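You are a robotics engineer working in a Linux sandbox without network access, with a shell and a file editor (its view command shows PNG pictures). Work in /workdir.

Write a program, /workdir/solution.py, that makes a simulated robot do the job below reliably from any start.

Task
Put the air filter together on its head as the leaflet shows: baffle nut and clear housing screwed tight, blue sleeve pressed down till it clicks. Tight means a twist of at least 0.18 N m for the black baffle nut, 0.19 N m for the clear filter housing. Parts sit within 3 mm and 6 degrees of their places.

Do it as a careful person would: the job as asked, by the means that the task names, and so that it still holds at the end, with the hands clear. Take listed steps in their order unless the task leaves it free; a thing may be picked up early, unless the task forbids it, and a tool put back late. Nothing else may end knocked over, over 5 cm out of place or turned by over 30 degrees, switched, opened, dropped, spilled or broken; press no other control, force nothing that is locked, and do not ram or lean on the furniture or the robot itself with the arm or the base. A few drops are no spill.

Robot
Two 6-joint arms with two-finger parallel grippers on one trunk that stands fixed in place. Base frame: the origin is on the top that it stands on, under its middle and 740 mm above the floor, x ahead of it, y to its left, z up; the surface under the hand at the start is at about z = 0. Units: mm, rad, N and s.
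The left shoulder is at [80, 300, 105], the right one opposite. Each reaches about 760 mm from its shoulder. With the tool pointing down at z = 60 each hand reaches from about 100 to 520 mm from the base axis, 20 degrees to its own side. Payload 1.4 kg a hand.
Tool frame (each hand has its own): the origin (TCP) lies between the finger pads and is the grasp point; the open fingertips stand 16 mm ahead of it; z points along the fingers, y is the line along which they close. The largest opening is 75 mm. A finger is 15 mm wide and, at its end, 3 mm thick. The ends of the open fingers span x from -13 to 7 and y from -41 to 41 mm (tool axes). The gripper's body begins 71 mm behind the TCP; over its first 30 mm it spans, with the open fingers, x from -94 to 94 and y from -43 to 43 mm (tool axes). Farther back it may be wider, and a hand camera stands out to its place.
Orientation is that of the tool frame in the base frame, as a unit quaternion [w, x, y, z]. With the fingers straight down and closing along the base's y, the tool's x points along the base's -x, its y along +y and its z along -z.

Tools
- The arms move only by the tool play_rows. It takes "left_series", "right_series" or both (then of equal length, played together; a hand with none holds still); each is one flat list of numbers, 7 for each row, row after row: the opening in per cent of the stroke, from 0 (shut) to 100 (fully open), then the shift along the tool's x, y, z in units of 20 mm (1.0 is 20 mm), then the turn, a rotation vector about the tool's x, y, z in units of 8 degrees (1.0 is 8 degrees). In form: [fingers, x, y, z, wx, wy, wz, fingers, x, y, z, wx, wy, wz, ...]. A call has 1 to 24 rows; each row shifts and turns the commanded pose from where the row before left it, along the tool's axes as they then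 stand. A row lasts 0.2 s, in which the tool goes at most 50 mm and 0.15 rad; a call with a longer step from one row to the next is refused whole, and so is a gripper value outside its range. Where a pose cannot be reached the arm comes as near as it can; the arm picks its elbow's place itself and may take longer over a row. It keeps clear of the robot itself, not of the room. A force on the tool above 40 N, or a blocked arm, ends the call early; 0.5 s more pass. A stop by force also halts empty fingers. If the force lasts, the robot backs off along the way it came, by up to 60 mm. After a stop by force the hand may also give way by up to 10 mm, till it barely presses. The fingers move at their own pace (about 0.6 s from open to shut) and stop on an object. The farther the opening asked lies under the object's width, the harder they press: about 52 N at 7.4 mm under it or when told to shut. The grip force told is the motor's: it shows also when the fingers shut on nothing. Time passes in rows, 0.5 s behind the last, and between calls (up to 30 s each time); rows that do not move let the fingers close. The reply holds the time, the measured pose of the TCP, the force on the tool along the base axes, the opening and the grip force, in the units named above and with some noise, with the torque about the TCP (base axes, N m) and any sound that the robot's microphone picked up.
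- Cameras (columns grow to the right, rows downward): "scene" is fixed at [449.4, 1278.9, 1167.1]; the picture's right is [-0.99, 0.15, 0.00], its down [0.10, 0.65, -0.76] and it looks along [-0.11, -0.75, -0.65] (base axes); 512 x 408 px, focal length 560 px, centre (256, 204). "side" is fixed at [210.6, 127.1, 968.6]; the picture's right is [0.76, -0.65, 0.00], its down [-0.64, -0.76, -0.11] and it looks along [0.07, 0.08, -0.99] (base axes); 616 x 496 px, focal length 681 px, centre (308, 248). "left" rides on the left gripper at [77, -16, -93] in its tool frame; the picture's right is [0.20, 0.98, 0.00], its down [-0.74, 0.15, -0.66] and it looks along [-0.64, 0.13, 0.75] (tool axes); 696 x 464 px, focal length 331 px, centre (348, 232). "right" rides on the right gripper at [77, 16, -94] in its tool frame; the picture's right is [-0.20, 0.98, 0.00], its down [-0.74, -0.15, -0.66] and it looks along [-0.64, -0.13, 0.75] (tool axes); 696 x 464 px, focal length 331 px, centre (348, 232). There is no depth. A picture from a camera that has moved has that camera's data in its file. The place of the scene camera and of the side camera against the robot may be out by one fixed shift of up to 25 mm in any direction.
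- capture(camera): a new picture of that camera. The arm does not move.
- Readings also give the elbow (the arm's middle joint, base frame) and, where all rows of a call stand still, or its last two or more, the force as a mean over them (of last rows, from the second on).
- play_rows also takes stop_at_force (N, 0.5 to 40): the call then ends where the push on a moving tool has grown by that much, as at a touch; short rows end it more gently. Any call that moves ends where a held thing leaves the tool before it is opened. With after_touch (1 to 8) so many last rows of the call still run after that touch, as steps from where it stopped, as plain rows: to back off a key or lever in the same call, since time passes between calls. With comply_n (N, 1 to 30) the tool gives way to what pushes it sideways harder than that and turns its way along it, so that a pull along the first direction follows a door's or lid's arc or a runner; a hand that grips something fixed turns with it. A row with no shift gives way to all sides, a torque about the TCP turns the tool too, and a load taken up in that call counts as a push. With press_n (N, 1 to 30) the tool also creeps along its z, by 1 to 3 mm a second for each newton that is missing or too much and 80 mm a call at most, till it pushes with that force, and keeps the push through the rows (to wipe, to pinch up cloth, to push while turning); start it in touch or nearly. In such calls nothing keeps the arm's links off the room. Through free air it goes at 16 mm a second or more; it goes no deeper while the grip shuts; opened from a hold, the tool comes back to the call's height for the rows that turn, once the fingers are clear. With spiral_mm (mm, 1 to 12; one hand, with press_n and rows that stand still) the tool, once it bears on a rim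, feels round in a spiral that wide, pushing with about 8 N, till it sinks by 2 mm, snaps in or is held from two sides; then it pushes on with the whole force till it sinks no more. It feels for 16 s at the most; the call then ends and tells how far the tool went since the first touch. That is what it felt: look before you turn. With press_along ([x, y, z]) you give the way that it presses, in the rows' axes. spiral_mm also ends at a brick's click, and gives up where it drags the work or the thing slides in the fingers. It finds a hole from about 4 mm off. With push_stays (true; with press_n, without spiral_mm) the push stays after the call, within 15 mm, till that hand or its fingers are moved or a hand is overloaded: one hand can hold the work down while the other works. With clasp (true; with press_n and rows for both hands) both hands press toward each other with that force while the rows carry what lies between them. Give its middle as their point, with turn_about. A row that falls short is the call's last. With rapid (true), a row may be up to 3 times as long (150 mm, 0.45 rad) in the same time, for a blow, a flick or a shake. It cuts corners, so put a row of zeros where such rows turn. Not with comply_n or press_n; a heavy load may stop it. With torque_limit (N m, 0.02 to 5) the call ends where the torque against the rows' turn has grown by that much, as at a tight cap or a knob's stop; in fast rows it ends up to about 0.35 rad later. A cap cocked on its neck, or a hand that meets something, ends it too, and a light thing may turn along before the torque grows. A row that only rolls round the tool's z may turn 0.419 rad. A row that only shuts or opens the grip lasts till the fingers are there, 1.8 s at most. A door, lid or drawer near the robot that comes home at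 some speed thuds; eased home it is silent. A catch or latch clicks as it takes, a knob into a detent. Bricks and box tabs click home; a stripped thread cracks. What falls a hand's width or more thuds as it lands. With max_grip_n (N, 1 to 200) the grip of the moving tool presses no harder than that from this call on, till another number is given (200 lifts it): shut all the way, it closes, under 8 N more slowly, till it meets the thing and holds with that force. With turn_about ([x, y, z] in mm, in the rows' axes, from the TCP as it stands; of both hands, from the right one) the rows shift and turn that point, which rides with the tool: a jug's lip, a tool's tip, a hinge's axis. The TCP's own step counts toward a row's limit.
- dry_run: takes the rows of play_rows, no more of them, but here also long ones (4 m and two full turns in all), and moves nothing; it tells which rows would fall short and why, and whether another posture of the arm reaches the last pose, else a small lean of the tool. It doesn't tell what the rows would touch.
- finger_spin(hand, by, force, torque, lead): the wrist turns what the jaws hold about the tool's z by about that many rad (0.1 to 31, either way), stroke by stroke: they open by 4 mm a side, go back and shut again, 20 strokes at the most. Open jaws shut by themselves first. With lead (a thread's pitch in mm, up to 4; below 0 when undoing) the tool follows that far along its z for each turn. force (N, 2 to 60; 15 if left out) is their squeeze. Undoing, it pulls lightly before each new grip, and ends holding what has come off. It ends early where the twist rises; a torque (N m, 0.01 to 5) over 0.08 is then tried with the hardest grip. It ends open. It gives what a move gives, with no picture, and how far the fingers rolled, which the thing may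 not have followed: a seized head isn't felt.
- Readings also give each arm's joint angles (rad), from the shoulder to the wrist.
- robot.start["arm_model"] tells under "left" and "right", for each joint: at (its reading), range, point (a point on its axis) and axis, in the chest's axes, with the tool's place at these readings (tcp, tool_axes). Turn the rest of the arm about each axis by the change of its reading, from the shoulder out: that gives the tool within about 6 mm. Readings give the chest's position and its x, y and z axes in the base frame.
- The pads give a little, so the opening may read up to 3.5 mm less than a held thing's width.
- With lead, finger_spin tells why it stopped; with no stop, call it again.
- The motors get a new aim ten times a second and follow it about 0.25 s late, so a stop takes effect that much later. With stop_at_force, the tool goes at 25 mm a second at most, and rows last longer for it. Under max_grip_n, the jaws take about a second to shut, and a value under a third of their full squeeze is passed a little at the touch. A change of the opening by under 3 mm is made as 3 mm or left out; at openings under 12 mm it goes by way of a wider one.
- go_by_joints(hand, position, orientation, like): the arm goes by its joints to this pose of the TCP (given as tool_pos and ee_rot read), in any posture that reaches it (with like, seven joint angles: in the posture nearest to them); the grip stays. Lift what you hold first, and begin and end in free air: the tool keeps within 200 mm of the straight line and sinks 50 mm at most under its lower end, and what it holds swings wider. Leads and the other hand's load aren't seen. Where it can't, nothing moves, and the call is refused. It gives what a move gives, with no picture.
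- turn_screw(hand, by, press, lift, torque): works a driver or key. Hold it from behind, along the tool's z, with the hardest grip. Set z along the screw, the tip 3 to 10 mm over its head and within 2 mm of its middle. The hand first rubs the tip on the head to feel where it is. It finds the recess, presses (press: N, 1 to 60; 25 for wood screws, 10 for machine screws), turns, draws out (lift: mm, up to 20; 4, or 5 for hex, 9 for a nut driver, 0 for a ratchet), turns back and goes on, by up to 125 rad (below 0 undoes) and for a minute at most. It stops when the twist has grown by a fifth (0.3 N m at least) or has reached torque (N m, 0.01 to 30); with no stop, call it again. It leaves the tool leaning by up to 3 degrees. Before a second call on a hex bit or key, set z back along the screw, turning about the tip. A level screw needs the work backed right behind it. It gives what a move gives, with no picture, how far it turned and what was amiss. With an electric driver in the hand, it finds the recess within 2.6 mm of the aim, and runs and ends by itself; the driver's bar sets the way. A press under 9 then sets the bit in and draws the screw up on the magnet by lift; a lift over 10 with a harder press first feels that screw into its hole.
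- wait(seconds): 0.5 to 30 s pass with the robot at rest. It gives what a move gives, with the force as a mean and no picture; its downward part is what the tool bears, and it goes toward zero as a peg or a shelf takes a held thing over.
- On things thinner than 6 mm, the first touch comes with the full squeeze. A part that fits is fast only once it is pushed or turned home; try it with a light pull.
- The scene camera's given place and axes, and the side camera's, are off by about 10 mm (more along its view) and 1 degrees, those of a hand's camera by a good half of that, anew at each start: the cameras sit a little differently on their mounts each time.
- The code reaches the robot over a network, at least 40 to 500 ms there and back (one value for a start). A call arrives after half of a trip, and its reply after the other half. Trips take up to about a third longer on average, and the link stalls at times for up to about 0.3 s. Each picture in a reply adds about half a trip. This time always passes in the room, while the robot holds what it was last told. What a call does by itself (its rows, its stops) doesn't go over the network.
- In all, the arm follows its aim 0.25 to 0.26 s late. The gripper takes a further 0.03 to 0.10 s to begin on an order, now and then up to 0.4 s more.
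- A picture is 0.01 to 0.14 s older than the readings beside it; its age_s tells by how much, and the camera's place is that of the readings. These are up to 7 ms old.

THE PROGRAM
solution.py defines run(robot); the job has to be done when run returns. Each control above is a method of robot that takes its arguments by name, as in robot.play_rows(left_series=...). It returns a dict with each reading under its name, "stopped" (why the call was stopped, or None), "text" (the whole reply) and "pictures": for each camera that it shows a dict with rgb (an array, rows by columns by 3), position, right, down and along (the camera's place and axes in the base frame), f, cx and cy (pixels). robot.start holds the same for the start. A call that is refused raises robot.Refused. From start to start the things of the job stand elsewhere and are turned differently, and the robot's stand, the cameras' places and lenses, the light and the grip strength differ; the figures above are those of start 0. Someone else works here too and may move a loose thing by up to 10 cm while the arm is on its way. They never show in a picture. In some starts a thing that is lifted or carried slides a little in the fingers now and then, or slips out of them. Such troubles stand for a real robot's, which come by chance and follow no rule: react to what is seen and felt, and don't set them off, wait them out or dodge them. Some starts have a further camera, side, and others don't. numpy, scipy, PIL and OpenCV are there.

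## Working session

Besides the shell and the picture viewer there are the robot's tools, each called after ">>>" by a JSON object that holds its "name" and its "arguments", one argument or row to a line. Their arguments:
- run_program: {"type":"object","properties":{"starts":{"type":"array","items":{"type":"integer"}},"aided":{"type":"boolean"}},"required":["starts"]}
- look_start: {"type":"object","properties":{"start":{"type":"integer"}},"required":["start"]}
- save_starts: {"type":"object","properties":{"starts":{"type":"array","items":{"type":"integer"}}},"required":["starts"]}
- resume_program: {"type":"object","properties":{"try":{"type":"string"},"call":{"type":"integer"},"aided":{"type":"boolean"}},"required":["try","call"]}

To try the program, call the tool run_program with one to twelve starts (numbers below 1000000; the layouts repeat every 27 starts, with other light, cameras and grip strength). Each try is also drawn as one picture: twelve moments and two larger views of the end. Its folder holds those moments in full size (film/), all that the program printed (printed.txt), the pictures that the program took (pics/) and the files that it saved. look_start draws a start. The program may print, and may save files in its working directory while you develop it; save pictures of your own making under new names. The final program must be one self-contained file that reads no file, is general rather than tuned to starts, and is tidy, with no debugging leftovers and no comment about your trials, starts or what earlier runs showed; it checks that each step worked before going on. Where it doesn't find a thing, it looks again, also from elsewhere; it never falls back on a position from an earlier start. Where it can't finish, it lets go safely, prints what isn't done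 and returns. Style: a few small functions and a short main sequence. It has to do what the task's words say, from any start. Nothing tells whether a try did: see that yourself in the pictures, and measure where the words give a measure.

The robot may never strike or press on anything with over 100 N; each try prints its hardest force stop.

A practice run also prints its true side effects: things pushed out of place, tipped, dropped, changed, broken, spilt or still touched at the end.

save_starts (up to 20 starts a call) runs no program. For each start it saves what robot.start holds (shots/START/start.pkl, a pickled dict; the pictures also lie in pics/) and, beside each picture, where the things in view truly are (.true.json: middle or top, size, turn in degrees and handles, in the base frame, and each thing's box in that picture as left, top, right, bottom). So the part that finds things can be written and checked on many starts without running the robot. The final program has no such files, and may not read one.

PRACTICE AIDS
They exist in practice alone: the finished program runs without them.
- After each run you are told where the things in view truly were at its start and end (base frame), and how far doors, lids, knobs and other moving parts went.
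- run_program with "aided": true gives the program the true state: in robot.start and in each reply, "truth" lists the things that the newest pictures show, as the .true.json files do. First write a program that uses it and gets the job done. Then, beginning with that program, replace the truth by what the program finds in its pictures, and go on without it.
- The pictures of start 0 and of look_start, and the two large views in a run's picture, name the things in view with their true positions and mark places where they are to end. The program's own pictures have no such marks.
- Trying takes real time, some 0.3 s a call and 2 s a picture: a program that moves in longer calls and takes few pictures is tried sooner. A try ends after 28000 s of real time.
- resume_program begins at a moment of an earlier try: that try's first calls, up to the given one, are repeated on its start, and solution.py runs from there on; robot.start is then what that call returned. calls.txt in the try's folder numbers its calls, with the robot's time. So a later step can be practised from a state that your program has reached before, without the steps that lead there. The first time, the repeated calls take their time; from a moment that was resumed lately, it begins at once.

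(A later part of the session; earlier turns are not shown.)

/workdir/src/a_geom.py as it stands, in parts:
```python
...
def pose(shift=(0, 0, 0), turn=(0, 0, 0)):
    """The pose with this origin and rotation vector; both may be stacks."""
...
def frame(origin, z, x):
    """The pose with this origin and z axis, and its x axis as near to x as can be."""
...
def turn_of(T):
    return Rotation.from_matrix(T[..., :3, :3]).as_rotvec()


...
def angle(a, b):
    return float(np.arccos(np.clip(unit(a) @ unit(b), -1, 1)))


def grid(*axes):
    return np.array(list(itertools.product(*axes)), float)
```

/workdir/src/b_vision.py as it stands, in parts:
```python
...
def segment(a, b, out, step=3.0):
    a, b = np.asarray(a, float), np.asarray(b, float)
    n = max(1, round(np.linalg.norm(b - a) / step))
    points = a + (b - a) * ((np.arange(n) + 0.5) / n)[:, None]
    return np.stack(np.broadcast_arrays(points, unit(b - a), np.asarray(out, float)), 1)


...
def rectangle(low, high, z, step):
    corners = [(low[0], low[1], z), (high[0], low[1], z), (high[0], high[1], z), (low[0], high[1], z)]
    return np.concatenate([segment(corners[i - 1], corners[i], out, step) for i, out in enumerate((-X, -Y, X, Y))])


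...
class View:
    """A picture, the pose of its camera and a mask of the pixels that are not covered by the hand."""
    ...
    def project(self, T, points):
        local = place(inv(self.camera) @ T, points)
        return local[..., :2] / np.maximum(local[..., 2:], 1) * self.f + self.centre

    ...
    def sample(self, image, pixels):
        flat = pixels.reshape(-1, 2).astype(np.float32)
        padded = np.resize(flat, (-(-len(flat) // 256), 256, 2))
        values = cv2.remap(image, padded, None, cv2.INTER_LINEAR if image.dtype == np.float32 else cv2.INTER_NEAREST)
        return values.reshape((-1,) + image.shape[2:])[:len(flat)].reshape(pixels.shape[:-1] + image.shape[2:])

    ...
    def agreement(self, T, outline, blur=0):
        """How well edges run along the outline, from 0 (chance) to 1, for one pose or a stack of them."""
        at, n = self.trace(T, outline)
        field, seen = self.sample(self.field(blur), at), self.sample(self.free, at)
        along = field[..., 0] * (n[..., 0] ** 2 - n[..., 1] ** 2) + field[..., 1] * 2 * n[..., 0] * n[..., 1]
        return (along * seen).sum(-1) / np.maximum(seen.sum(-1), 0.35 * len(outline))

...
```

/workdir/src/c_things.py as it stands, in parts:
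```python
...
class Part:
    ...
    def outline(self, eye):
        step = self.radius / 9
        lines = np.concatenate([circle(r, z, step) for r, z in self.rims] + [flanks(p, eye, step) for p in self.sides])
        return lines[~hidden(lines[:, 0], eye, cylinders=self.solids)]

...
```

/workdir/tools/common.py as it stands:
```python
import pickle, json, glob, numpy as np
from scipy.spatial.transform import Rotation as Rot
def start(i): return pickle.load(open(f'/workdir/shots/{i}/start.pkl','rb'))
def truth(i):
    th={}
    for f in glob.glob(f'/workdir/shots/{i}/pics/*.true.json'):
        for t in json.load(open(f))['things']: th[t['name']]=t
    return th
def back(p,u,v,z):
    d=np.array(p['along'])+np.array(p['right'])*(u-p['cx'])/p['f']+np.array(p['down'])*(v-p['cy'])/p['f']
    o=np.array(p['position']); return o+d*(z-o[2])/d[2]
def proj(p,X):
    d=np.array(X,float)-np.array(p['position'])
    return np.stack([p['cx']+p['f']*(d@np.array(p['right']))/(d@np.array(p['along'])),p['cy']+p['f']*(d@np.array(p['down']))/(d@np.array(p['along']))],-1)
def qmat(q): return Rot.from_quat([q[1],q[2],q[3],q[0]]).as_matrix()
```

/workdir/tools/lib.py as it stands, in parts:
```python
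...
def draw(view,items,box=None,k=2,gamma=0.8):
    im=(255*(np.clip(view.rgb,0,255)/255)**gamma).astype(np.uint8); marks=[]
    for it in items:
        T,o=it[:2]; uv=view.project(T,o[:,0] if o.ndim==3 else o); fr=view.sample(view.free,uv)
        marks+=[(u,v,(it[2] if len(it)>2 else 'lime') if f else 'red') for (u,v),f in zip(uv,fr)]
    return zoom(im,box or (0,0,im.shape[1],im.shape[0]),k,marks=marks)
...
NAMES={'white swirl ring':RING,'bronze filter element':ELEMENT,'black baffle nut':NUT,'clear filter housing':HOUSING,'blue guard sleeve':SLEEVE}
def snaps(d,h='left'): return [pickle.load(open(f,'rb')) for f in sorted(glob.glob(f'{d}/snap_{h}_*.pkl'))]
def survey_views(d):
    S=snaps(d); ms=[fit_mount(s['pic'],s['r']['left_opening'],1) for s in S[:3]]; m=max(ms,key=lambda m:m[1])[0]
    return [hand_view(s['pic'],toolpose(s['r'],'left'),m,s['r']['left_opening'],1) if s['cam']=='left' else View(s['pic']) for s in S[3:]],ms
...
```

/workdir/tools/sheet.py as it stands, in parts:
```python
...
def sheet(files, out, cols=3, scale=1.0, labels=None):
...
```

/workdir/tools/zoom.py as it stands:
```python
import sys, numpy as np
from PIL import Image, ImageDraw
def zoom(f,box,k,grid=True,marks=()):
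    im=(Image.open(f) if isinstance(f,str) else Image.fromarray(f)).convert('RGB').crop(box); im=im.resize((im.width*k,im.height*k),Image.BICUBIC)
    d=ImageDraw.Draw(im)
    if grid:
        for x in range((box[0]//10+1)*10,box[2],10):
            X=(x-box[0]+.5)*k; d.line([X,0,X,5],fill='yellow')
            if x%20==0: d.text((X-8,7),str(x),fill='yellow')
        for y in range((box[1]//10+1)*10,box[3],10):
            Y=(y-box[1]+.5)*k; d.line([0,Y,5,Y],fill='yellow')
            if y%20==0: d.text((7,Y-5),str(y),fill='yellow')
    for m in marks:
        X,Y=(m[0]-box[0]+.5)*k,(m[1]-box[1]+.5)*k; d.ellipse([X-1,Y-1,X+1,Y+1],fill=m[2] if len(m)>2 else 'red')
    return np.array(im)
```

```bash
cd /workdir; cat src/c_things.py; echo ------; cat src/kin.py; echo ------; cat src/dev.py; echo -----; cat tools/lib.py
```

```text
# ---------------------------------------------------------------- the things of the job

class Part:
    """A body of revolution. sides are its profiles and rims its round edges, both as (radius, z)."""

    def __init__(self, name, radius, height, seat, sides, rims, solids=None):
        self.name, self.radius, self.height, self.seat = name, radius, height, seat
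        self.sides, self.rims, self.solids = sides, rims, solids or [(radius, 0, height)]

    def outline(self, eye):
        step = self.radius / 9
        lines = np.concatenate([circle(r, z, step) for r, z in self.rims] + [flanks(p, eye, step) for p in self.sides])
        return lines[~hidden(lines[:, 0], eye, cylinders=self.solids)]

    def hull(self):
        return np.concatenate([circle(r, z, r / 2.5)[:, 0] for r, *ends in self.solids for z in ends])


RING = Part('swirl ring', 16, 10, 60, [], [(11, 10), (6.2, 10)])
ELEMENT = Part('filter element', 12.5, 32, 70, [[(12.5, 0), (12.5, 32)]], [(12.5, 0), (12.5, 32), (6.2, 32), (6.2, 0)])
NUT = Part('baffle nut', 15, 12, 102, [[(14.8, 0), (14.8, 12)]], [(14.8, 0), (14.8, 11), (3, 12)], [(14.8, 0, 11)])
HOUSING = Part('filter housing', 23, 100, 50,
               [[(23, 0), (23, 74), (21, 81), (15, 86), (8, 88)], [(5.5, 88), (5.5, 93)], [(2.5, 93), (2.5, 100)]],
               [(23, 0), (23, 10)], [(23, 0, 78), (15, 78, 86), (5, 86, 100)])
SLEEVE = Part('guard sleeve', 27, 62, 50, [[(27, 0), (27, 62)]], [(27, 0), (27, 62), (23.5, 62), (23.5, 0)])
PARTS = (RING, ELEMENT, NUT, HOUSING, SLEEVE)

STUD_TOP = 108
FIXTURE_BOXES = [((-70, -50, 0), (70, 50, 12)), ((-27, -27, 0), (27, 27, 50)), ((-32, 28, 0), (32, 46, 34.5)),
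                 ((-32, -46, 0), (32, -28, 34.5)), ((-52, -8, 22), (52, 8, 38))]
FIXTURE_CYLINDERS = [(19.5, 50, 60), (5.7, 60, 100), (2.8, 100, STUD_TOP)]
FIXTURE_EDGES = np.concatenate(
    [rectangle((-70, -50), (70, 50), 12, 4), rectangle((-26.8, -26.8), (26.8, 26.8), 50, 3), circle(19.4, 60.2, 3),
     rectangle((-32, 28), (32, 46), 34.5, 5), rectangle((-32, -46), (32, -28), 34.5, 5)]
    + [circle(3.5, 12, 2.5, centre) for centre in grid((-58, 58), (-38, 38))])


def fixture_outline(eye, mounted=()):
    """What the eye sees of the fixture and of the parts that are mounted on it."""
    lines = [FIXTURE_EDGES, flanks([(5.7, 60), (5.7, 98)], eye, 2.5)]
    solids = FIXTURE_CYLINDERS + [(r, low + p.seat, high + p.seat) for p in mounted for r, low, high in p.solids]
    lines = np.concatenate(lines)
    return lines[~hidden(lines[:, 0], eye, FIXTURE_BOXES, solids)]


# ---------------------------------------------------------------- the gripper as its own camera sees it

# For the left hand, in tool axes with y from the finger's pad; the right hand is its mirror image.
MOUNT = frame((77.5, -16.2, -93.25), (-0.643, 0.133, 0.754), (0.2025, 0.979, 0))
FINGER_EDGES = {
    -1: np.array([(-51.7, 2.4, -36.5), (-17.3, 0, 1.7), (-4.3, 0, 15.8), (6.8, 0, 15.8), (6.1, 2.9, 15.8),
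                  (6.6, 7.5, -11.5), (6.6, 25.1, -53.4), (6.4, 25.3, -58.9)]),
    1: np.array([(-50.0, 2.2, -34.3), (-16.9, 0, 2.2), (-4.5, 0, 15.8), (6.8, 0, 15.8), (6.5, 2.7, 15.1),
                 (6.6, 7.3, -11.1), (6.5, 22.9, -47.9), (5.8, 23.7, -62.6)])}
CARRIAGE = grid((-90, 8), (-64, 64), (-100, -60))


def finger_corners(opening, mirror):
    return [(edge + opening / 2 * Y) * [1, side * mirror, 1] for side, edge in FINGER_EDGES.items()]


def finger_outline(opening, mirror):
    lines = []
    for corners in finger_corners(opening, mirror):
        outward = np.sign(corners[-1, 1]) * Y
        outs = (-X - outward, Z - X - outward, Z - outward, X + Z, X + Z + outward, X + Z + outward, X + outward)
        lines += [segment(a, b, out) for a, b, out in zip(corners, corners[1:], outs)]
    return np.concatenate(lines)


def nominal_mount(mirror):
    return np.diag([1, mirror, 1, 1]) @ MOUNT @ np.diag([mirror, 1, 1, 1])


def fit_mount(picture, opening, mirror):
    """The hand camera's pose in the tool frame, from where it sees the fingers, and the fit's quality."""
    view, outline = View(picture, nominal_mount(mirror)), finger_outline(opening, mirror)
    shifts = pose(grid(*[np.arange(-18, 19, 3)] * 3))
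    at, normal = view.trace(shifts, outline)
    level = np.log(view.smooth.mean(2) + 10)
    seen = view.sample(view.free, at + 5 * normal) * view.sample(view.free, at - 5 * normal)
    contrast = np.clip(view.sample(level, at + 5 * normal) - view.sample(level, at - 5 * normal), -0.5, 0.5)
    best = shifts[np.argmax((contrast * seen).sum(1) / np.maximum(seen.sum(1), 60))]
    tool, share = view.fit(best, lambda eye: outline, [8] * 3 + [0.5 * DEG] * 3, np.eye(4), (10, 8, 6, 4, 3, 2, 2),
                           unit(np.ones(3)))
    return inv(tool) @ view.camera, share


def hand_view(picture, tool, mount, opening, mirror):
    """The view of a hand camera, with the fingers and their carriage masked."""
    view = View(picture, tool @ mount)
    for corners in finger_corners(opening, mirror):
        root = corners[-1] * [1, 1, 0] - 62 * Z
        view.cover(tool, np.vstack([corners[:6], corners[5] * [1, 1, 0] - 20 * Z]))
        view.cover(tool, np.vstack([corners[[0, 5, 6, 7]], root, corners[0] - [25, 0, 25]]))
    view.cover(tool, CARRIAGE)
    return view
------
import numpy as np
from scipy.spatial.transform import Rotation as Rot
np.set_printoptions(precision=2,suppress=True,linewidth=170)
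DOWN=np.diag([-1.,1,-1])
def qmat(q): return Rot.from_quat([q[1],q[2],q[3],q[0]]).as_matrix()
def mq(R):
    q=Rot.from_matrix(R).as_quat(); return [float(q[3]),float(q[0]),float(q[1]),float(q[2])]
def rv(v): return Rot.from_rotvec(v).as_matrix()
def logr(R): return Rot.from_matrix(R).as_rotvec()
def rx(a): return rv([a,0,0])
def ry(a): return rv([0,a,0])
def rz(a): return rv([0,0,a])
D=np.pi/180
BASE={'left':np.array([60.,300,105]),'right':np.array([60.,-300,105])}
LIM=np.array([[-2.58,2.58],[-1.535,2.059],[0.035,3.054],[-1.535,1.535],[0.035,3.106],[-2.059,2.059]])
L1,L2,L3,TX,TZ,KINK=264.0,252.3,74.0,44.0,166.2,0.2402
def fk(hand,q):
    """q in left-hand sign convention for both hands"""
    Rb=rz(-q[0]); a=q[1]; b=a+q[2]-KINK; c=a+q[2]+q[3]
    e=np.array([20+L1*np.sin(a),0,L1*np.cos(a)]); w4=e+L2*np.array([np.sin(b),0,np.cos(b)]); w=w4+L3*np.array([np.sin(c),0,np.cos(c)])
    R=Rb@ry(c)@rx(-(q[4]-np.pi/2))@rz(-q[5])
    return BASE[hand]+Rb@w+R@[TX,0,TZ],R
def ik(hand,p,R):
    w=p-R@[TX,0,TZ]-BASE[hand]; az=np.arctan2(w[1],w[0]); M=rz(-az)@R
    c=np.arctan2(M[0,2],M[2,2])%(2*np.pi); s=np.arcsin(np.clip(M[1,2],-1,1)); roll=np.arctan2(M[1,0],M[1,1])
    r=np.hypot(w[0],w[1])-20-L3*np.sin(c); z=w[2]-L3*np.cos(c); d=np.hypot(r,z)
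    if d>=L1+L2 or d<=abs(L1-L2): return None
    a=np.arctan2(r,z)-np.arccos((L1**2+d*d-L2**2)/(2*L1*d)); k=np.pi-np.arccos((L1**2+L2**2-d*d)/(2*L1*L2))+KINK
    return np.array([-az,a,k,c-a-k,s+np.pi/2,-roll])
def margin(q): return -1 if q is None else min((q-LIM[:,0]).min(),(LIM[:,1]-q).min())
def joints(r,hand):
    q=np.array(r[hand+'_joint angles'])[[0,1,3,4,5,6]]
    if hand=='right': q=q*[-1,1,1,1,-1,-1]+[0,0,0,0,np.pi,0]
    return q
------
import pickle, os
class Arm:
    def __init__(s,robot,hand):
        s.robot,s.hand=robot,hand; s.r=robot.start; s.grip=100; s.n=0; s.log=[]
    @property
    def p(s): return np.array(s.r[s.hand+'_tool_pos'])
    @property
    def R(s): return qmat(s.r[s.hand+'_ee_rot'])
    @property
    def q(s): return joints(s.r,s.hand)
    @property
    def opening(s): return s.r[s.hand+'_opening']
    def show(s,l=''):
        r=s.r;h=s.hand
        print(f'{l:10s} t={r["t"]:.1f}',s.p,'rot',logr(s.R@DOWN.T)/D,'F',r[h+'_force'],'M',r[h+'_moment'],'op',r[h+'_opening'],r[h+'_finger_force'],r['stopped'] or '',{k:v for k,v in r.items() if 'sound' in k or 'heard' in k} or '')
    def rows(s,rows,**kw):
        for i in range(0,len(rows),24):
            s.r=s.robot.play_rows(**{s.hand+'_series':[float(x) for r in rows[i:i+24] for x in r]},**kw)
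            if s.r['stopped']: break
        return s.r
    def path(s,poses,start=None,**kw):
        p,R=start or (s.p,s.R); rows=[]
        for p2,R2 in poses:
            rows.append([s.grip,*(R.T@(p2-p)/20),*(logr(R.T@R2)/(8*D))]); p,R=p2,R2
        return s.rows(rows,**kw)
    def line(s,p,R=None,step=25,**kw):
        p0,R0=s.p,s.R; R=R0 if R is None else R; w=logr(R0.T@R); p=np.array(p,float)
        n=int(max(np.linalg.norm(p-p0)/step,np.linalg.norm(w)/0.12))+1
        return s.path([(p0+(p-p0)*k/n,R0@rv(w*k/n)) for k in range(1,n+1)],**kw)
    def go(s,p,R,fix=1):
        q0=ik(s.hand,s.p,s.R); q1=ik(s.hand,np.array(p,float),R)
        if margin(q1)<0.01: print('unreachable',p,q1); return False
        P=[fk(s.hand,q0+(q1-q0)*k/20) for k in range(21)]
        n=int(max(max(np.linalg.norm(a[0]-b[0]) for a,b in zip(P,P[1:]))*20/35,max(np.linalg.norm(logr(a[1].T@b[1])) for a,b in zip(P,P[1:]))*20/0.13))+1
        s.path([fk(s.hand,q0+(q1-q0)*k/n) for k in range(1,n+1)])
        for k in range(fix): s.line(p,R)
        return True
    def set_grip(s,mm,**kw):
        s.grip=mm/0.75; return s.rows([[s.grip,0,0,0,0,0,0]],**kw)
    def snap(s,cam=None,tag=''):
        r=s.robot.capture(camera=cam or s.hand); pic=r['pictures'][cam or s.hand]
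        s.log.append(dict(tag=tag,cam=cam or s.hand,pic=pic,r={k:v for k,v in s.r.items() if k!='pictures'},truth=r.get('truth')))
        pickle.dump(s.log[-1],open(f'snap_{s.hand}_{len(s.log)-1:03d}.pkl','wb'))
        return pic
def ori(hand,p,tilt,roll,side=0):
    az=np.arctan2(p[1]-BASE[hand][1],p[0]-BASE[hand][0])
    return rz(az)@ry(-tilt*D)@rx(side*D)@DOWN@rz(roll*D)
-----
import glob,sys,pickle,json
sys.path[:0]=['/workdir/tools']
for _f in sorted(glob.glob('/workdir/src/[a-y]_*.py')): exec(compile(open(_f).read(),_f,'exec'))
from common import start, truth
from zoom import zoom
from sheet import sheet
from PIL import Image
np.set_printoptions(precision=2,suppress=True,linewidth=170)
def loadpic(path):
    p=json.load(open(path[:-4]+'.json')); p['rgb']=np.array(Image.open(path).convert('RGB')); return p
def draw(view,items,box=None,k=2,gamma=0.8):
    im=(255*(np.clip(view.rgb,0,255)/255)**gamma).astype(np.uint8); marks=[]
    for it in items:
        T,o=it[:2]; uv=view.project(T,o[:,0] if o.ndim==3 else o); fr=view.sample(view.free,uv)
        marks+=[(u,v,(it[2] if len(it)>2 else 'lime') if f else 'red') for (u,v),f in zip(uv,fr)]
    return zoom(im,box or (0,0,im.shape[1],im.shape[0]),k,marks=marks)
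def toolpose(r,h):
    q=r[h+'_ee_rot']; return pose(r[h+'_tool_pos'],Rotation.from_quat([q[1],q[2],q[3],q[0]]).as_rotvec())
NAMES={'white swirl ring':RING,'bronze filter element':ELEMENT,'black baffle nut':NUT,'clear filter housing':HOUSING,'blue guard sleeve':SLEEVE}
def snaps(d,h='left'): return [pickle.load(open(f,'rb')) for f in sorted(glob.glob(f'{d}/snap_{h}_*.pkl'))]
def survey_views(d):
    S=snaps(d); ms=[fit_mount(s['pic'],s['r']['left_opening'],1) for s in S[:3]]; m=max(ms,key=lambda m:m[1])[0]
    return [hand_view(s['pic'],toolpose(s['r'],'left'),m,s['r']['left_opening'],1) if s['cam']=='left' else View(s['pic']) for s in S[3:]],ms
def true_pose(t):
    p=NAMES[t['name']]
    if t['tilt']<45: return pose(np.array(t['centre'])-p.height/2*Z)
    a=np.array([np.cos(t['yaw']*DEG),np.sin(t['yaw']*DEG),0]); return frame(np.array(t['centre'])-50*a,a,Z)
```

View /workdir/start0/pics/000_scene.png

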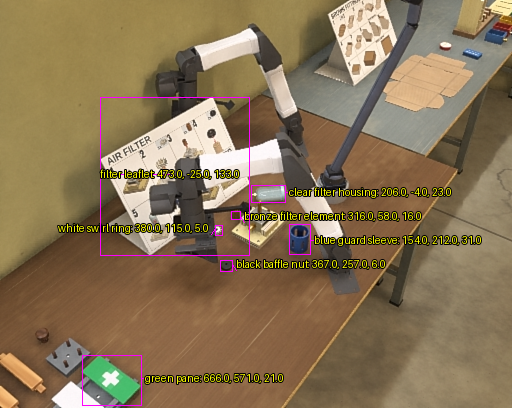

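```bash
cd /workdir; ls view | head -80; cat tools/common.py tools/zoom.py tools/sheet.py; cat solution.py | tail -30; ls shots/0 shots/0/pics; cat shots/0/pics/000_scene.true.json | head -60
```

```text
a.png
b.png
import pickle, json, glob, numpy as np
from scipy.spatial.transform import Rotation as Rot
def start(i): return pickle.load(open(f'/workdir/shots/{i}/start.pkl','rb'))
def truth(i):
    th={}
    for f in glob.glob(f'/workdir/shots/{i}/pics/*.true.json'):
        for t in json.load(open(f))['things']: th[t['name']]=t
    return th
def back(p,u,v,z):
    d=np.array(p['along'])+np.array(p['right'])*(u-p['cx'])/p['f']+np.array(p['down'])*(v-p['cy'])/p['f']
    o=np.array(p['position']); return o+d*(z-o[2])/d[2]
def proj(p,X):
    d=np.array(X,float)-np.array(p['position'])
    return np.stack([p['cx']+p['f']*(d@np.array(p['right']))/(d@np.array(p['along'])),p['cy']+p['f']*(d@np.array(p['down']))/(d@np.array(p['along']))],-1)
def qmat(q): return Rot.from_quat([q[1],q[2],q[3],q[0]]).as_matrix()
import sys, numpy as np
from PIL import Image, ImageDraw
def zoom(f,box,k,grid=True,marks=()):
    im=(Image.open(f) if isinstance(f,str) else Image.fromarray(f)).convert('RGB').crop(box); im=im.resize((im.width*k,im.height*k),Image.BICUBIC)
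    d=ImageDraw.Draw(im)
    if grid:
        for x in range((box[0]//10+1)*10,box[2],10):
            X=(x-box[0]+.5)*k; d.line([X,0,X,5],fill='yellow')
            if x%20==0: d.text((X-8,7),str(x),fill='yellow')
        for y in range((box[1]//10+1)*10,box[3],10):
            Y=(y-box[1]+.5)*k; d.line([0,Y,5,Y],fill='yellow')
            if y%20==0: d.text((7,Y-5),str(y),fill='yellow')
    for m in marks:
        X,Y=(m[0]-box[0]+.5)*k,(m[1]-box[1]+.5)*k; d.ellipse([X-1,Y-1,X+1,Y+1],fill=m[2] if len(m)>2 else 'red')
    return np.array(im)
import sys, numpy as np
from PIL import Image, ImageDraw
def sheet(files, out, cols=3, scale=1.0, labels=None):
    ims=[Image.open(f).convert('RGB') if isinstance(f,str) else Image.fromarray(f) for f in files]
    ims=[i.resize((int(i.width*scale),int(i.height*scale)),Image.LANCZOS) for i in ims]
    w=max(i.width for i in ims); h=max(i.height for i in ims)
    rows=(len(ims)+cols-1)//cols
    S=Image.new('RGB',(w*cols,h*rows))
    for k,i in enumerate(ims):
        S.paste(i,((k%cols)*w,(k//cols)*h))
        l=labels[k] if labels else (files[k] if isinstance(files[k],str) else str(k))
        ImageDraw.Draw(S).text(((k%cols)*w+3,(k//cols)*h+3),l[-40:],fill=(255,255,0))
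    S.save(out)
if __name__=='__main__':
    sheet(sys.argv[4:],sys.argv[1],int(sys.argv[2]),float(sys.argv[3]))
        return s.path([(p0+(p-p0)*k/n,R0@rv(w*k/n)) for k in range(1,n+1)],**kw)
    def go(s,p,R,fix=1):
        q0=ik(s.hand,s.p,s.R); q1=ik(s.hand,np.array(p,float),R)
        if margin(q1)<0.01: print('unreachable',p,q1); return False
        P=[fk(s.hand,q0+(q1-q0)*k/20) for k in range(21)]
        n=int(max(max(np.linalg.norm(a[0]-b[0]) for a,b in zip(P,P[1:]))*20/35,max(np.linalg.norm(logr(a[1].T@b[1])) for a,b in zip(P,P[1:]))*20/0.13))+1
        s.path([fk(s.hand,q0+(q1-q0)*k/n) for k in range(1,n+1)])
        for k in range(fix): s.line(p,R)
        return True
    def set_grip(s,mm,**kw):
        s.grip=mm/0.75; return s.rows([[s.grip,0,0,0,0,0,0]],**kw)
    def snap(s,cam=None,tag=''):
        r=s.robot.capture(camera=cam or s.hand); pic=r['pictures'][cam or s.hand]
        s.log.append(dict(tag=tag,cam=cam or s.hand,pic=pic,r={k:v for k,v in s.r.items() if k!='pictures'},truth=r.get('truth')))
        pickle.dump(s.log[-1],open(f'snap_{s.hand}_{len(s.log)-1:03d}.pkl','wb'))
        return pic
def ori(hand,p,tilt,roll,side=0):
    az=np.arctan2(p[1]-BASE[hand][1],p[0]-BASE[hand][0])
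    return rz(az)@ry(-tilt*D)@rx(side*D)@DOWN@rz(roll*D)
def run(robot):
    a=Arm(robot,'left')
    a.go([330,300,260],ori('left',[330,300,260],25,0),0)
    for o in (75,52,28):
        a.set_grip(o); a.snap(tag='finger')
    a.set_grip(0,max_grip_n=5)
    for j1 in (-35,5,45):
        a.go(*fk('left',np.array([j1*D,-.05,1.29,1.48,.93,2.0])),0); a.snap(tag='survey')
        if j1==-35:
            a.snap('scene',tag='survey')
            if 'side' in robot.start['pictures']: a.snap('side',tag='survey')
shots/0:
pics
start.pkl

shots/0/pics:
000_left.json
000_left.png
000_left.true.json
000_right.json
000_right.png
000_right.true.json
000_scene.json
000_scene.png
000_scene.true.json
000_side.json
000_side.png
000_side.true.json
{"time_s": 0.0, "things": [{"name": "white swirl ring", "centre": [380.0, 115.0, 5.0], "size": [34.0, 32.0, 10.0], "yaw": 38.0, "tilt": 0, "foot_top_z": [0.0, 10.0], "box": [215, 225, 222, 235]}, {"name": "bronze filter element", "centre": [316.0, 58.0, 16.0], "size": [26.0, 25.0, 32.0], "yaw": -77.0, "tilt": 0, "foot_top_z": [0.0, 32.0], "box": [231, 211, 240, 219]}, {"name": "black baffle nut", "centre": [367.0, 257.0, 6.0], "size": [32.0, 30.0, 12.0], "yaw": -124.0, "tilt": 0, "foot_top_z": [0.0, 12.0], "box": [220, 260, 232, 271]}, {"name": "clear filter housing", "centre": [206.0, -4.0, 23.0], "size": [47.0, 46.0, 100.0], "yaw": 88.0, "tilt": 90, "foot_top_z": [0.0, 46.0], "box": [251, 185, 285, 202]}, {"name": "blue guard sleeve", "centre": [154.0, 212.0, 31.0], "size": [55.0, 54.0, 62.0], "yaw": 130.0, "tilt": 0, "foot_top_z": [0.0, 62.0], "box": [289, 224, 310, 254]}, {"name": "filter leaflet", "centre": [473.0, -25.0, 133.0], "size": [420.0, 193.0, 265.0], "yaw": -140.0, "tilt": 0, "foot_top_z": [0.0, 265.0], "box": [100, 97, 249, 255]},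 {"name": "green pane", "centre": [666.0, 571.0, 21.0], "size": [54.0, 135.0, 5.0], "yaw": -135.0, "tilt": 0, "foot_top_z": [18.0, 23.0], "box": [82, 355, 141, 405]}]}
```

```bash
cd /workdir; cat > /tmp/t.py <<'E'
exec(open('/workdir/tools/lib.py').read())
ims=[];lab=[]
for d in ['runs/007_start100','runs/007_start104','runs/008_start113','runs/008_start119']:
    S=snaps(d)
    L=[s for s in S[3:] if s['cam']=='left']
    for s in L[:2]+[s for s in S if s['cam']=='scene']: ims.append(s['pic']['rgb']); lab.append(d[-8:]+s['cam'])
sheet(ims,'view/a.png',3,0.8,lab)
E
python3 /tmp/t.py
```

```text
(no output)
```

View /workdir/view/a.png

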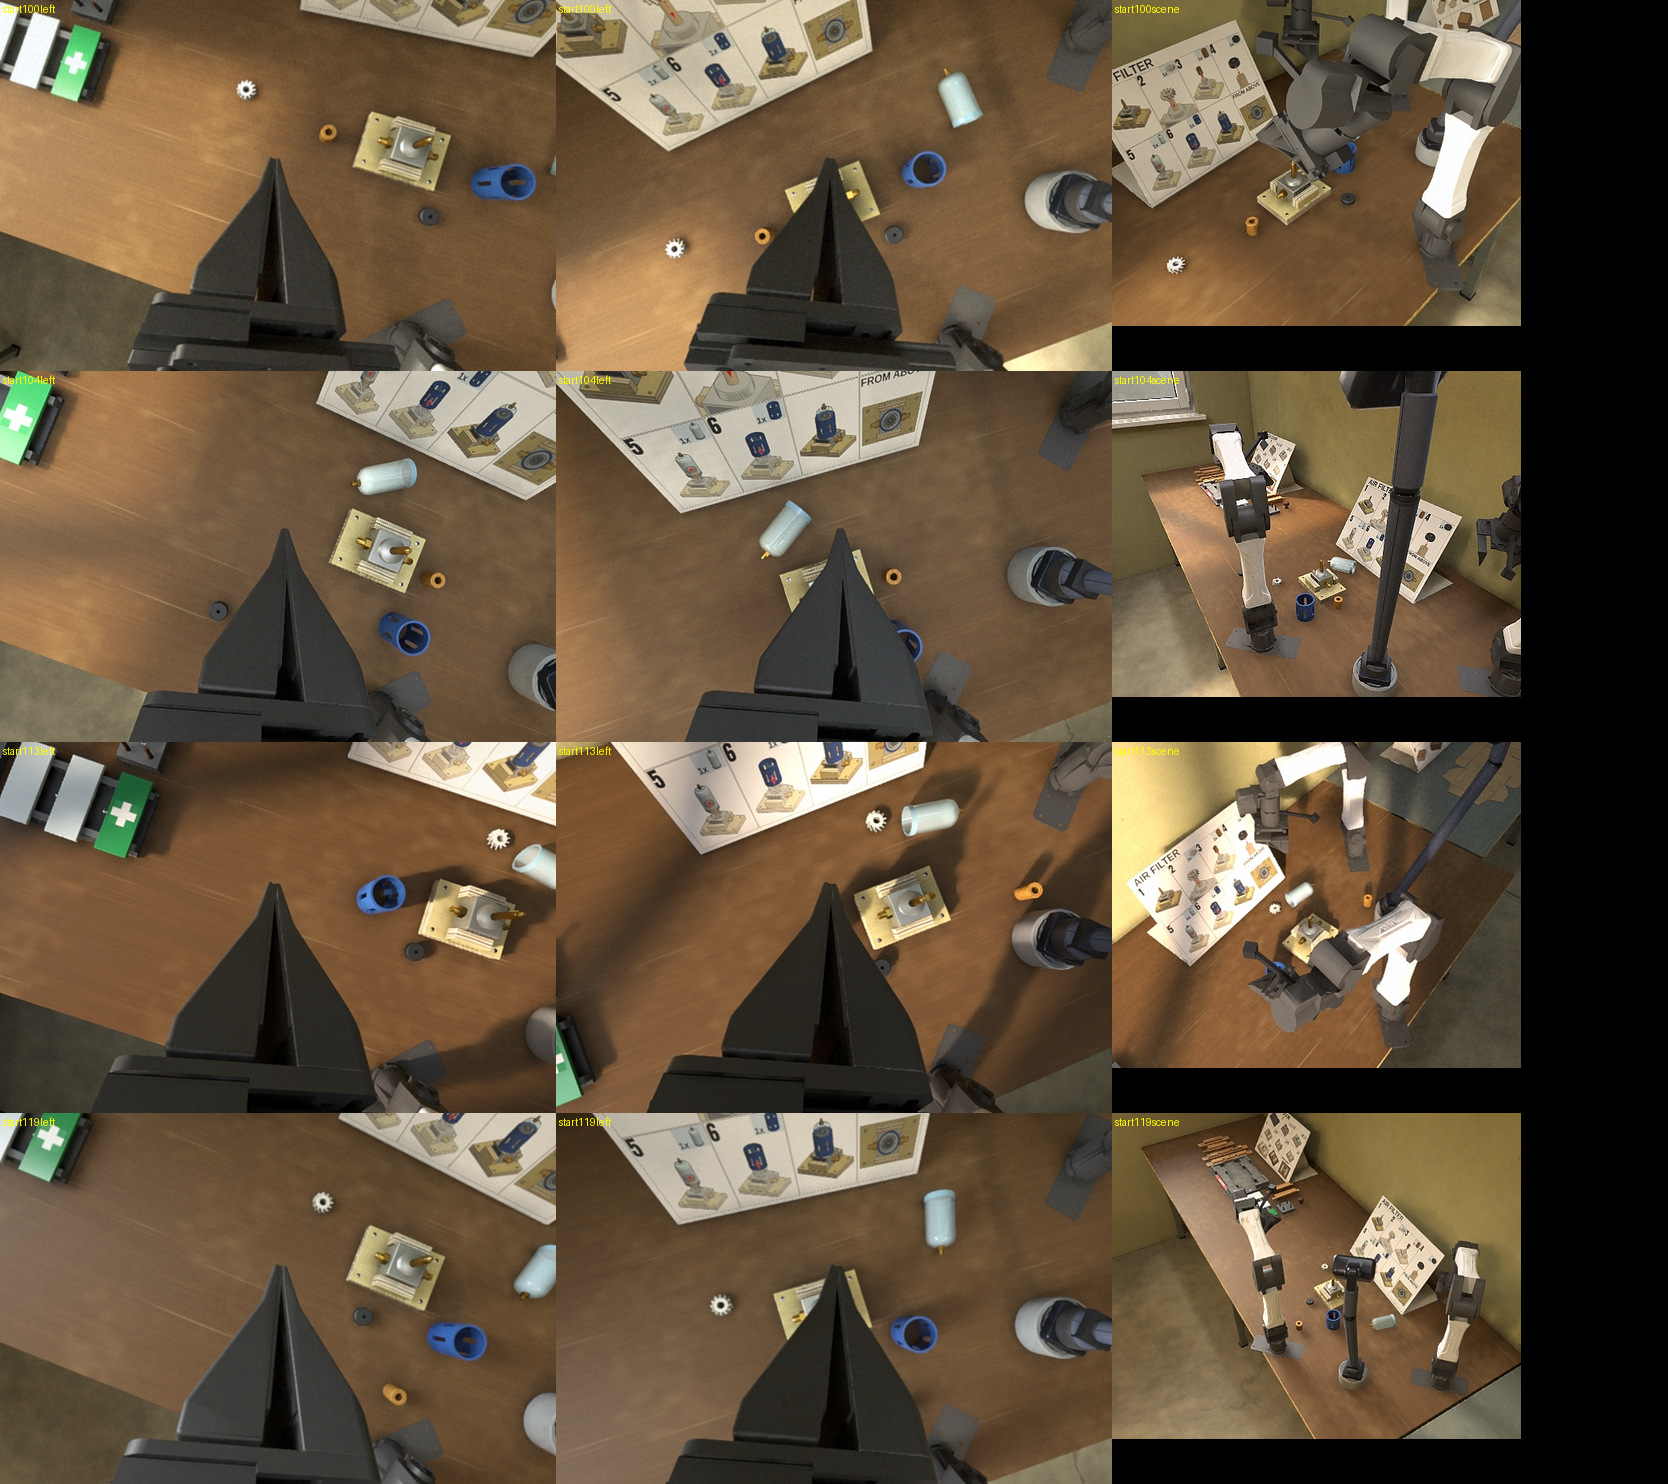

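```bash
cd /workdir; cat > /tmp/t.py <<'E'
exec(open('/workdir/tools/lib.py').read())
import time
def tint(view):
    L=np.log(view.smooth+8); c=np.dstack([L.mean(2),L[...,0]-L[...,1],L[...,2]-L[...,1]])
    px=view.project(np.eye(4),grid(np.arange(60,620,10),np.arange(-150,450,10),[0])); ok=view.sample(view.free,px)>0
    ref=np.median(view.sample(c,px[ok]),0); return c-ref,ref
out={}
for d in sorted(glob.glob('runs/00[78]_start*')):
    n=int(d.split('start')[1]); views,ms=survey_views(d); S=snaps(d)[3:]
    res=[]
    for v,s in zip(views,S):
        if s['cam']!='left': continue
        c,ref=tint(v)
        like=(np.clip((c[...,0]-0.25)/0.3,0,1)*np.exp(-0.5*((c[...,1]+0.25)/0.1)**2-0.5*((c[...,2]+0.03)/0.12)**2)*v.free).astype(np.float32)
        xs,ys=np.arange(100,560,4),np.arange(-100,450,4); G=grid(xs,ys,[15])
        m=cv2.GaussianBlur(v.sample(like,v.project(np.eye(4),G)).reshape(len(xs),-1),(0,0),9)
        pk=np.flatnonzero((m==cv2.dilate(m,np.ones((15,15))))&(m>0.03)); pk=pk[np.argsort(-m.flat[pk])][:3]
        best=(None,0)
        for k in pk:
            g=grid(np.arange(-30,31,5),np.arange(-30,31,5),np.arange(0,180,6)*DEG); P=pose(np.c_[G[k,:2]+g[:,:2],0*g[:,0]],g[:,2:]*Z)
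            o=FIXTURE_EDGES[:260:2]
            T=P[np.argmax(v.agreement(P,o,2))]
            r=v.fit(T,fixture_outline,[20,20,15,4*DEG,4*DEG,6*DEG],reaches=(8,6,4,3,2,2))
            if r[1]>best[1]: best=r
        res.append((v,s,*best,ref))
    out[n]=[(v.camera,s['r'],T,q) for v,s,T,q,ref in res]
    print(n,n%27,*[f"| {T[:3,3].round(0)} {(turn_of(T)[2]/DEG)%180:.0f} t{angle(T[:3,2],Z)/DEG:.1f} q{q:.2f} {ref}" if T is not None else '|-' for v,s,T,q,ref in res[:2]])
pickle.dump(out,open('/tmp/fix.pkl','wb'))
E
time python3 /tmp/t.py
```

```text
100 19 | [360. 153.  13.] 45 t1.8 q0.77 [ 4.46  0.27 -0.41] | [331. 145.  -5.] 135 t2.0 q0.42 [ 4.56  0.25 -0.38]
101 20 | [376. 153.  21.] 48 t1.7 q0.78 [ 4.55  0.25 -0.35] | [509.  -6.   5.] 42 t2.8 q0.31 [ 4.63  0.23 -0.33]
102 21 | [236. 109. -10.] 91 t3.7 q0.50 [ 4.53  0.28 -0.34] | [254.  86.  -8.] 89 t5.0 q0.87 [ 4.54  0.27 -0.33]
103 22 | [554. -26.  -3.] 132 t3.1 q0.38 [ 4.66  0.27 -0.32] | [292.  89.   3.] 46 t0.5 q0.74 [ 4.72  0.26 -0.31]
104 23 | [336. 217.   0.] 41 t5.6 q0.87 [ 4.51  0.22 -0.3 ] | [386. 185.  -3.] 132 t2.3 q0.37 [ 4.53  0.21 -0.29]
105 24 | [370. 191.   5.] 44 t5.1 q0.81 [ 4.54  0.24 -0.37] | [413. 157.   7.] 133 t4.7 q0.32 [ 4.59  0.23 -0.35]
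106 25 | [369. 173.   3.] 46 t2.3 q0.93 [ 4.65  0.24 -0.32] | [394. 179.  10.] 45 t3.6 q0.41 [ 4.62  0.23 -0.31]
107 26 |- |-
108 0 | [265. 122.  11.] 46 t1.0 q0.79 [ 4.62  0.23 -0.31] | [256. 110.  11.] 46 t1.8 q0.83 [ 4.74  0.21 -0.27]
109 1 | [284.  95.  -1.] 88 t3.3 q0.41 [ 4.67  0.21 -0.31] | [267. 108. -12.] 90 t9.0 q0.53 [ 4.58  0.2  -0.3 ]
110 2 | [323. 129.   1.] 44 t1.0 q0.83 [ 4.52  0.23 -0.34] | [330. 122.   6.] 44 t0.4 q0.75 [ 4.58  0.21 -0.32]
111 3 | [358. 162.   1.] 45 t0.9 q0.93 [ 4.51  0.19 -0.32] | [384. 184.   6.] 43 t3.0 q0.36 [ 4.52  0.19 -0.3 ]
112 4 | [365. 146.  15.] 45 t2.0 q0.93 [ 4.64  0.23 -0.3 ] | [ 446. -110.    6.] 47 t8.0 q0.36 [ 4.72  0.22 -0.28]
113 5 | [257.  81.   6.] 44 t0.9 q0.54 [ 4.5   0.34 -0.44] | [265.  61.   6.] 44 t8.2 q0.49 [ 4.55  0.33 -0.43]
114 6 | [368. 145.  19.] 47 t2.7 q0.92 [ 4.58  0.3  -0.37] | [311. 131.  -4.] 137 t4.1 q0.33 [ 4.48  0.29 -0.36]
115 7 | [376. 166.  18.] 46 t2.4 q0.78 [ 4.37  0.31 -0.41] | [338. 145.   2.] 137 t3.5 q0.52 [ 4.3   0.3  -0.39]
116 8 | [306.  98.   8.] 48 t4.0 q0.60 [ 4.55  0.24 -0.36] | [292.  82.  10.] 47 t1.3 q0.74 [ 4.59  0.23 -0.34]
117 9 | [350. 133.  10.] 43 t3.7 q0.89 [ 4.61  0.22 -0.3 ] | [328. 143.   2.] 134 t0.6 q0.39 [ 4.68  0.21 -0.28]
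118 10 | [313. 208.  -7.] 44 t4.0 q0.59 [ 4.77  0.25 -0.31] | [328. 157.  10.] 44 t7.8 q0.85 [ 4.78  0.25 -0.31]
119 11 | [356. 173.  -2.] 41 t2.4 q0.75 [ 4.43  0.25 -0.36] | [405. 179.  -1.] 39 t3.5 q0.36 [ 4.44  0.24 -0.34]
120 12 | [360. 157.   5.] 45 t0.7 q0.86 [ 4.63  0.25 -0.38] | [513.  -4.  27.] 47 t2.9 q0.31 [ 4.66  0.24 -0.36]
121 13 | [299.  98.  -3.] 46 t5.8 q0.38 [ 4.6   0.28 -0.34] | [296.  86.   3.] 46 t0.4 q0.70 [ 4.59  0.27 -0.33]
122 14 | [330. 112.  16.] 46 t2.2 q0.84 [ 4.91  0.23 -0.32] | [316. 111.   8.] 46 t3.6 q0.71 [ 4.8   0.23 -0.31]
123 15 | [336. 216.   4.] 46 t3.4 q0.77 [ 4.72  0.2  -0.32] | [ 589. -101.   -1.] 33 t3.0 q0.35 [ 4.73  0.19 -0.29]
real	0m34.631s
user	0m34.043s
sys	0m1.620s
```

```bash
cd /workdir; cat > /tmp/t.py <<'E'
exec(open('/workdir/tools/lib.py').read())
ims=[];lab=[]
for d in ['runs/007_start107']:
    S=snaps(d)
    for s in S[3:]: ims.append(s['pic']['rgb']); lab.append(d[-8:]+s['cam'])
sheet(ims,'view/a.png',2,1,lab)
for i in range(27):
    t=truth(i); print(i,*[f"{k.split()[-1][:4]}({v['centre'][0]:.0f},{v['centre'][1]:.0f}{','+str(int(v['yaw'])) if k.split()[-1] in('housing','leaflet') else ''})" for k,v in sorted(t.items()) if k in NAMES or 'filter leaflet' in k])
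E
python3 /tmp/t.py
```

```text
0 nut(367,257) slee(154,212) elem(316,58) hous(206,-4,88) leaf(473,-25,-140) ring(380,115)
1 nut(392,68) slee(115,80) elem(287,235) hous(379,-158,74) leaf(567,-15,-84) ring(243,-1)
2 nut(381,247) slee(616,246) elem(173,161) hous(238,-44,152) leaf(476,-99,-143) ring(237,203)
3 nut(236,301) slee(400,44) elem(255,-129) hous(234,169,154) leaf(619,-14,-143) ring(560,381)
4 nut(555,453) slee(247,217) elem(430,59) hous(194,-35,-14) leaf(584,-23,-133) ring(198,98)
5 nut(243,160) slee(358,182) elem(60,-63) hous(264,-113,-54) leaf(529,-112,-133) ring(352,-72)
6 nut(514,319) slee(409,342) elem(333,281) hous(107,-87,-31) leaf(502,-85,-135) ring(300,233)
7 nut(481,235) slee(302,4) elem(427,23) hous(239,225,26) leaf(589,-13,-135) ring(456,318)
8 nut(316,223) slee(427,201) elem(182,130) hous(269,-77,-132) leaf(498,-155,-131) ring(449,278)
9 nut(439,99) slee(391,308) elem(293,33) hous(194,147,22) leaf(547,-36,-130) ring(297,253)
10 nut(355,66) slee(539,288) elem(272,2) hous(393,160,146) leaf(470,-84,-136) ring(365,379)
11 nut(304,242) slee(213,122) elem(164,246) hous(251,-61,-151) leaf(547,-67,-139) ring(513,229)
12 nut(457,290) slee(271,349) elem(187,-44) hous(318,55,79) leaf(532,-71,-133) ring(427,79)
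13 nut(205,217) slee(168,12) elem(415,32) hous(130,-114,-85) leaf(540,-93,-131) ring(504,332)
14 nut(215,200) slee(518,225) elem(442,55) hous(285,-49,116) leaf(471,-154,-129) ring(364,19)
15 nut(402,283) slee(368,429) elem(448,362) hous(154,76,128) leaf(535,28,-127) ring(254,362)
16 nut(503,159) slee(404,350) elem(126,179) hous(343,245,-44) leaf(546,-83,-142) ring(400,37)
17 nut(417,347) slee(404,77) elem(285,284) hous(101,122,156) leaf(532,-29,-140) ring(430,167)
18 nut(529,274) slee(197,198) elem(156,35) hous(234,74,-120) leaf(548,-44,-137) ring(351,339)
19 nut(235,167) slee(239,48) elem(444,259) hous(233,-99,45) leaf(612,-28,-131) ring(586,350)
20 nut(365,343) slee(632,185) elem(307,224) hous(114,-23,-26) leaf(490,-79,-136) ring(438,271)
21 nut(247,224) slee(364,129) elem(105,39) hous(269,-191,165) leaf(549,39,-82) ring(125,174)
22 nut(525,193) slee(409,251) elem(86,98) hous(284,-98,117) leaf(540,-95,-137) ring(460,350)
23 nut(337,484) slee(184,214) elem(240,124) hous(436,146,169) leaf(517,-24,-136) ring(314,346)
24 nut(554,223) slee(479,272) elem(244,-68) hous(489,82,22) leaf(540,-58,-136) ring(257,58)
25 nut(494,197) slee(430,383) elem(155,-91) hous(293,26,-152) leaf(496,-59,-128) ring(208,89)
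26 nut(692,67) slee(403,167) elem(252,-23) hous(201,83,-5) leaf(453,-215,163) ring(285,36)
```

View /workdir/view/a.png

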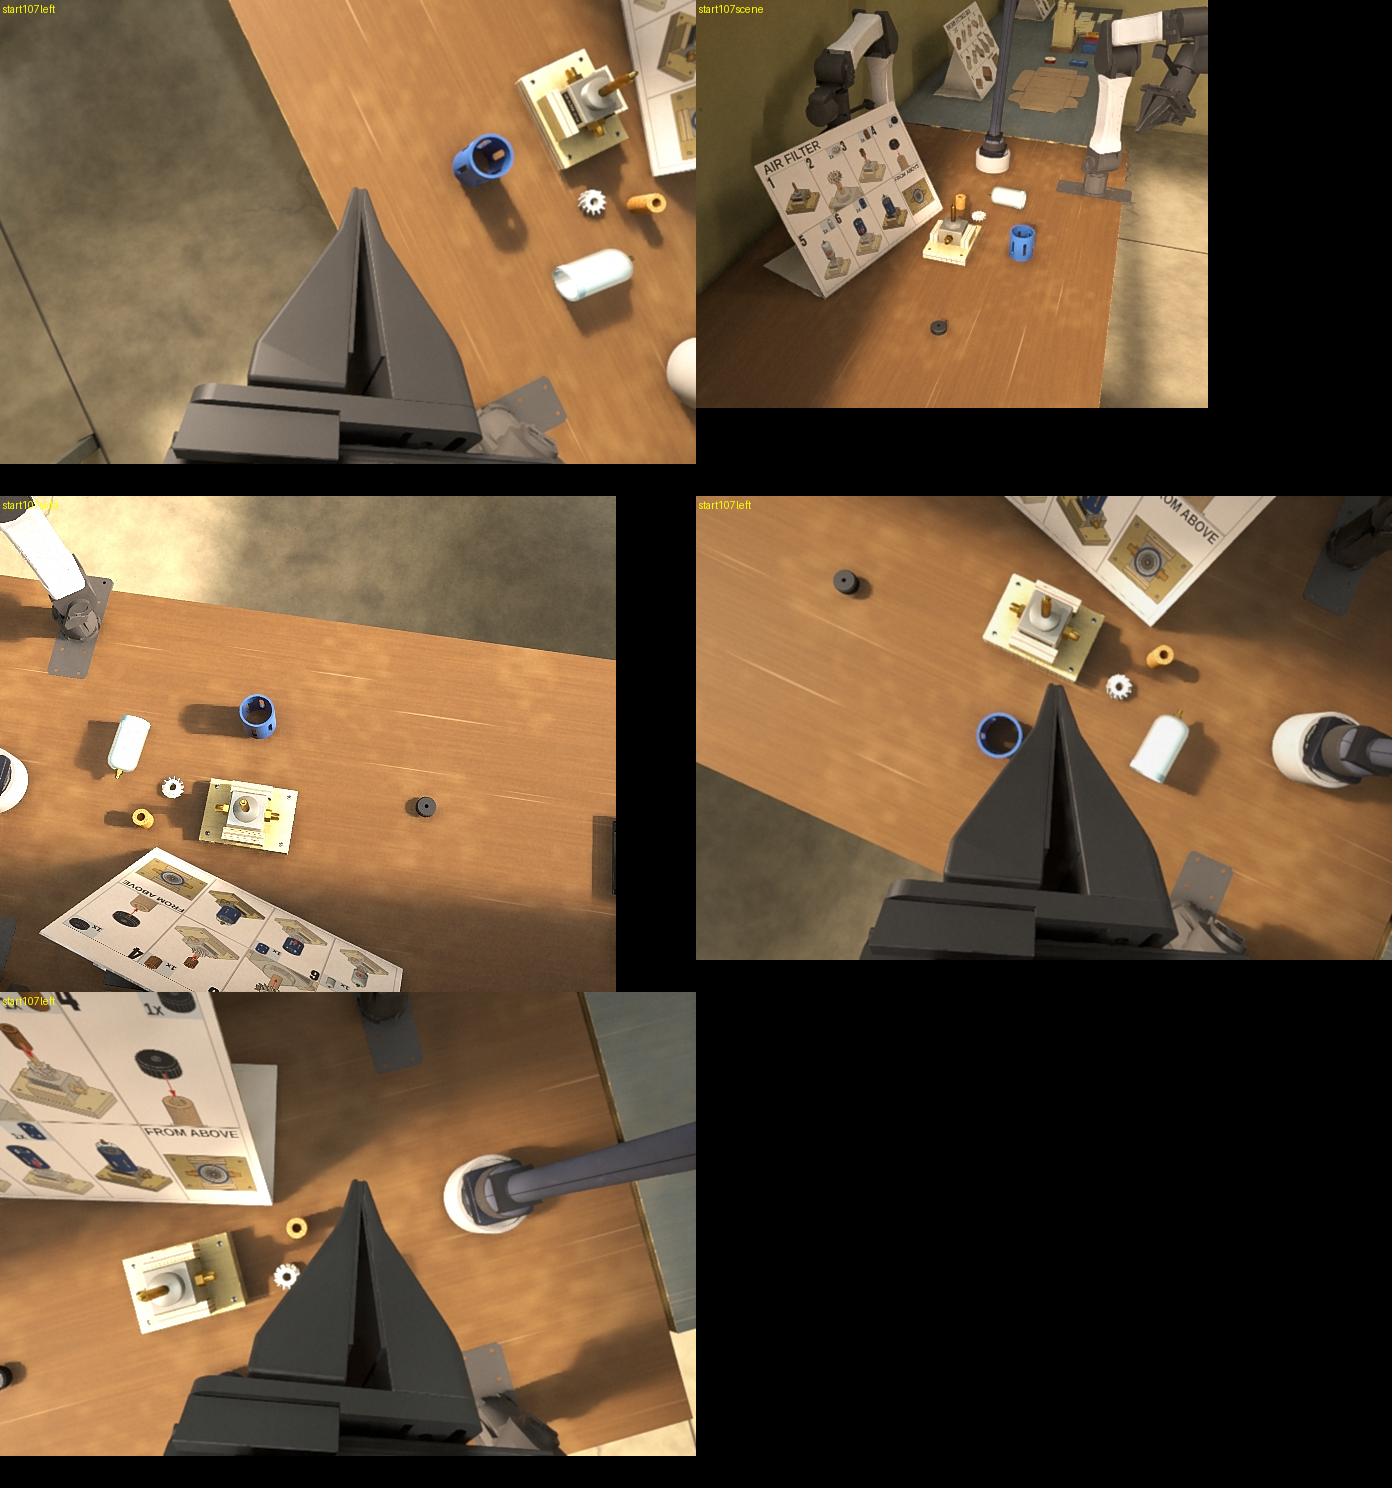

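```bash
cd /workdir; cat >> tools/lib.py <<'E'

def true_pose(t):
    p=NAMES[t['name']]
    if t['tilt']<45: return pose(np.array(t['centre'])-p.height/2*Z)
    y=(t['yaw']+SIGN*90)*DEG; a=np.array([np.cos(y),np.sin(y),0]); return frame(np.array(t['centre'])-50*a,a,Z)
SIGN=-1
E
cat > /tmp/t.py <<'E'
exec(open('/workdir/tools/lib.py').read())
ims=[]
for n in (26,0,1,4):
    for cam in ('scene','side'):
        s=start(n)
        if cam not in s['pictures']: continue
        v=View(s['pictures'][cam]); t=truth(n); L=t['filter leaflet']; T=pose([*L['centre'][:2],0],L['yaw']*DEG*Z)
        o=np.concatenate([rectangle((-210,-96.5),(210,96.5),0,10),rectangle((-210,-96.5),(210,96.5),265,20)])
        h=t['clear filter housing']
        ims.append(draw(v,[(T,o),(T,segment((0,0,0),(0,96,0),Z),'cyan'),(true_pose(h),HOUSING.outline(v.eye(true_pose(h))),'red')],k=1))
sheet(ims,'view/a.png',3,1)
E
python3 /tmp/t.py
```

```text
(no output)
```

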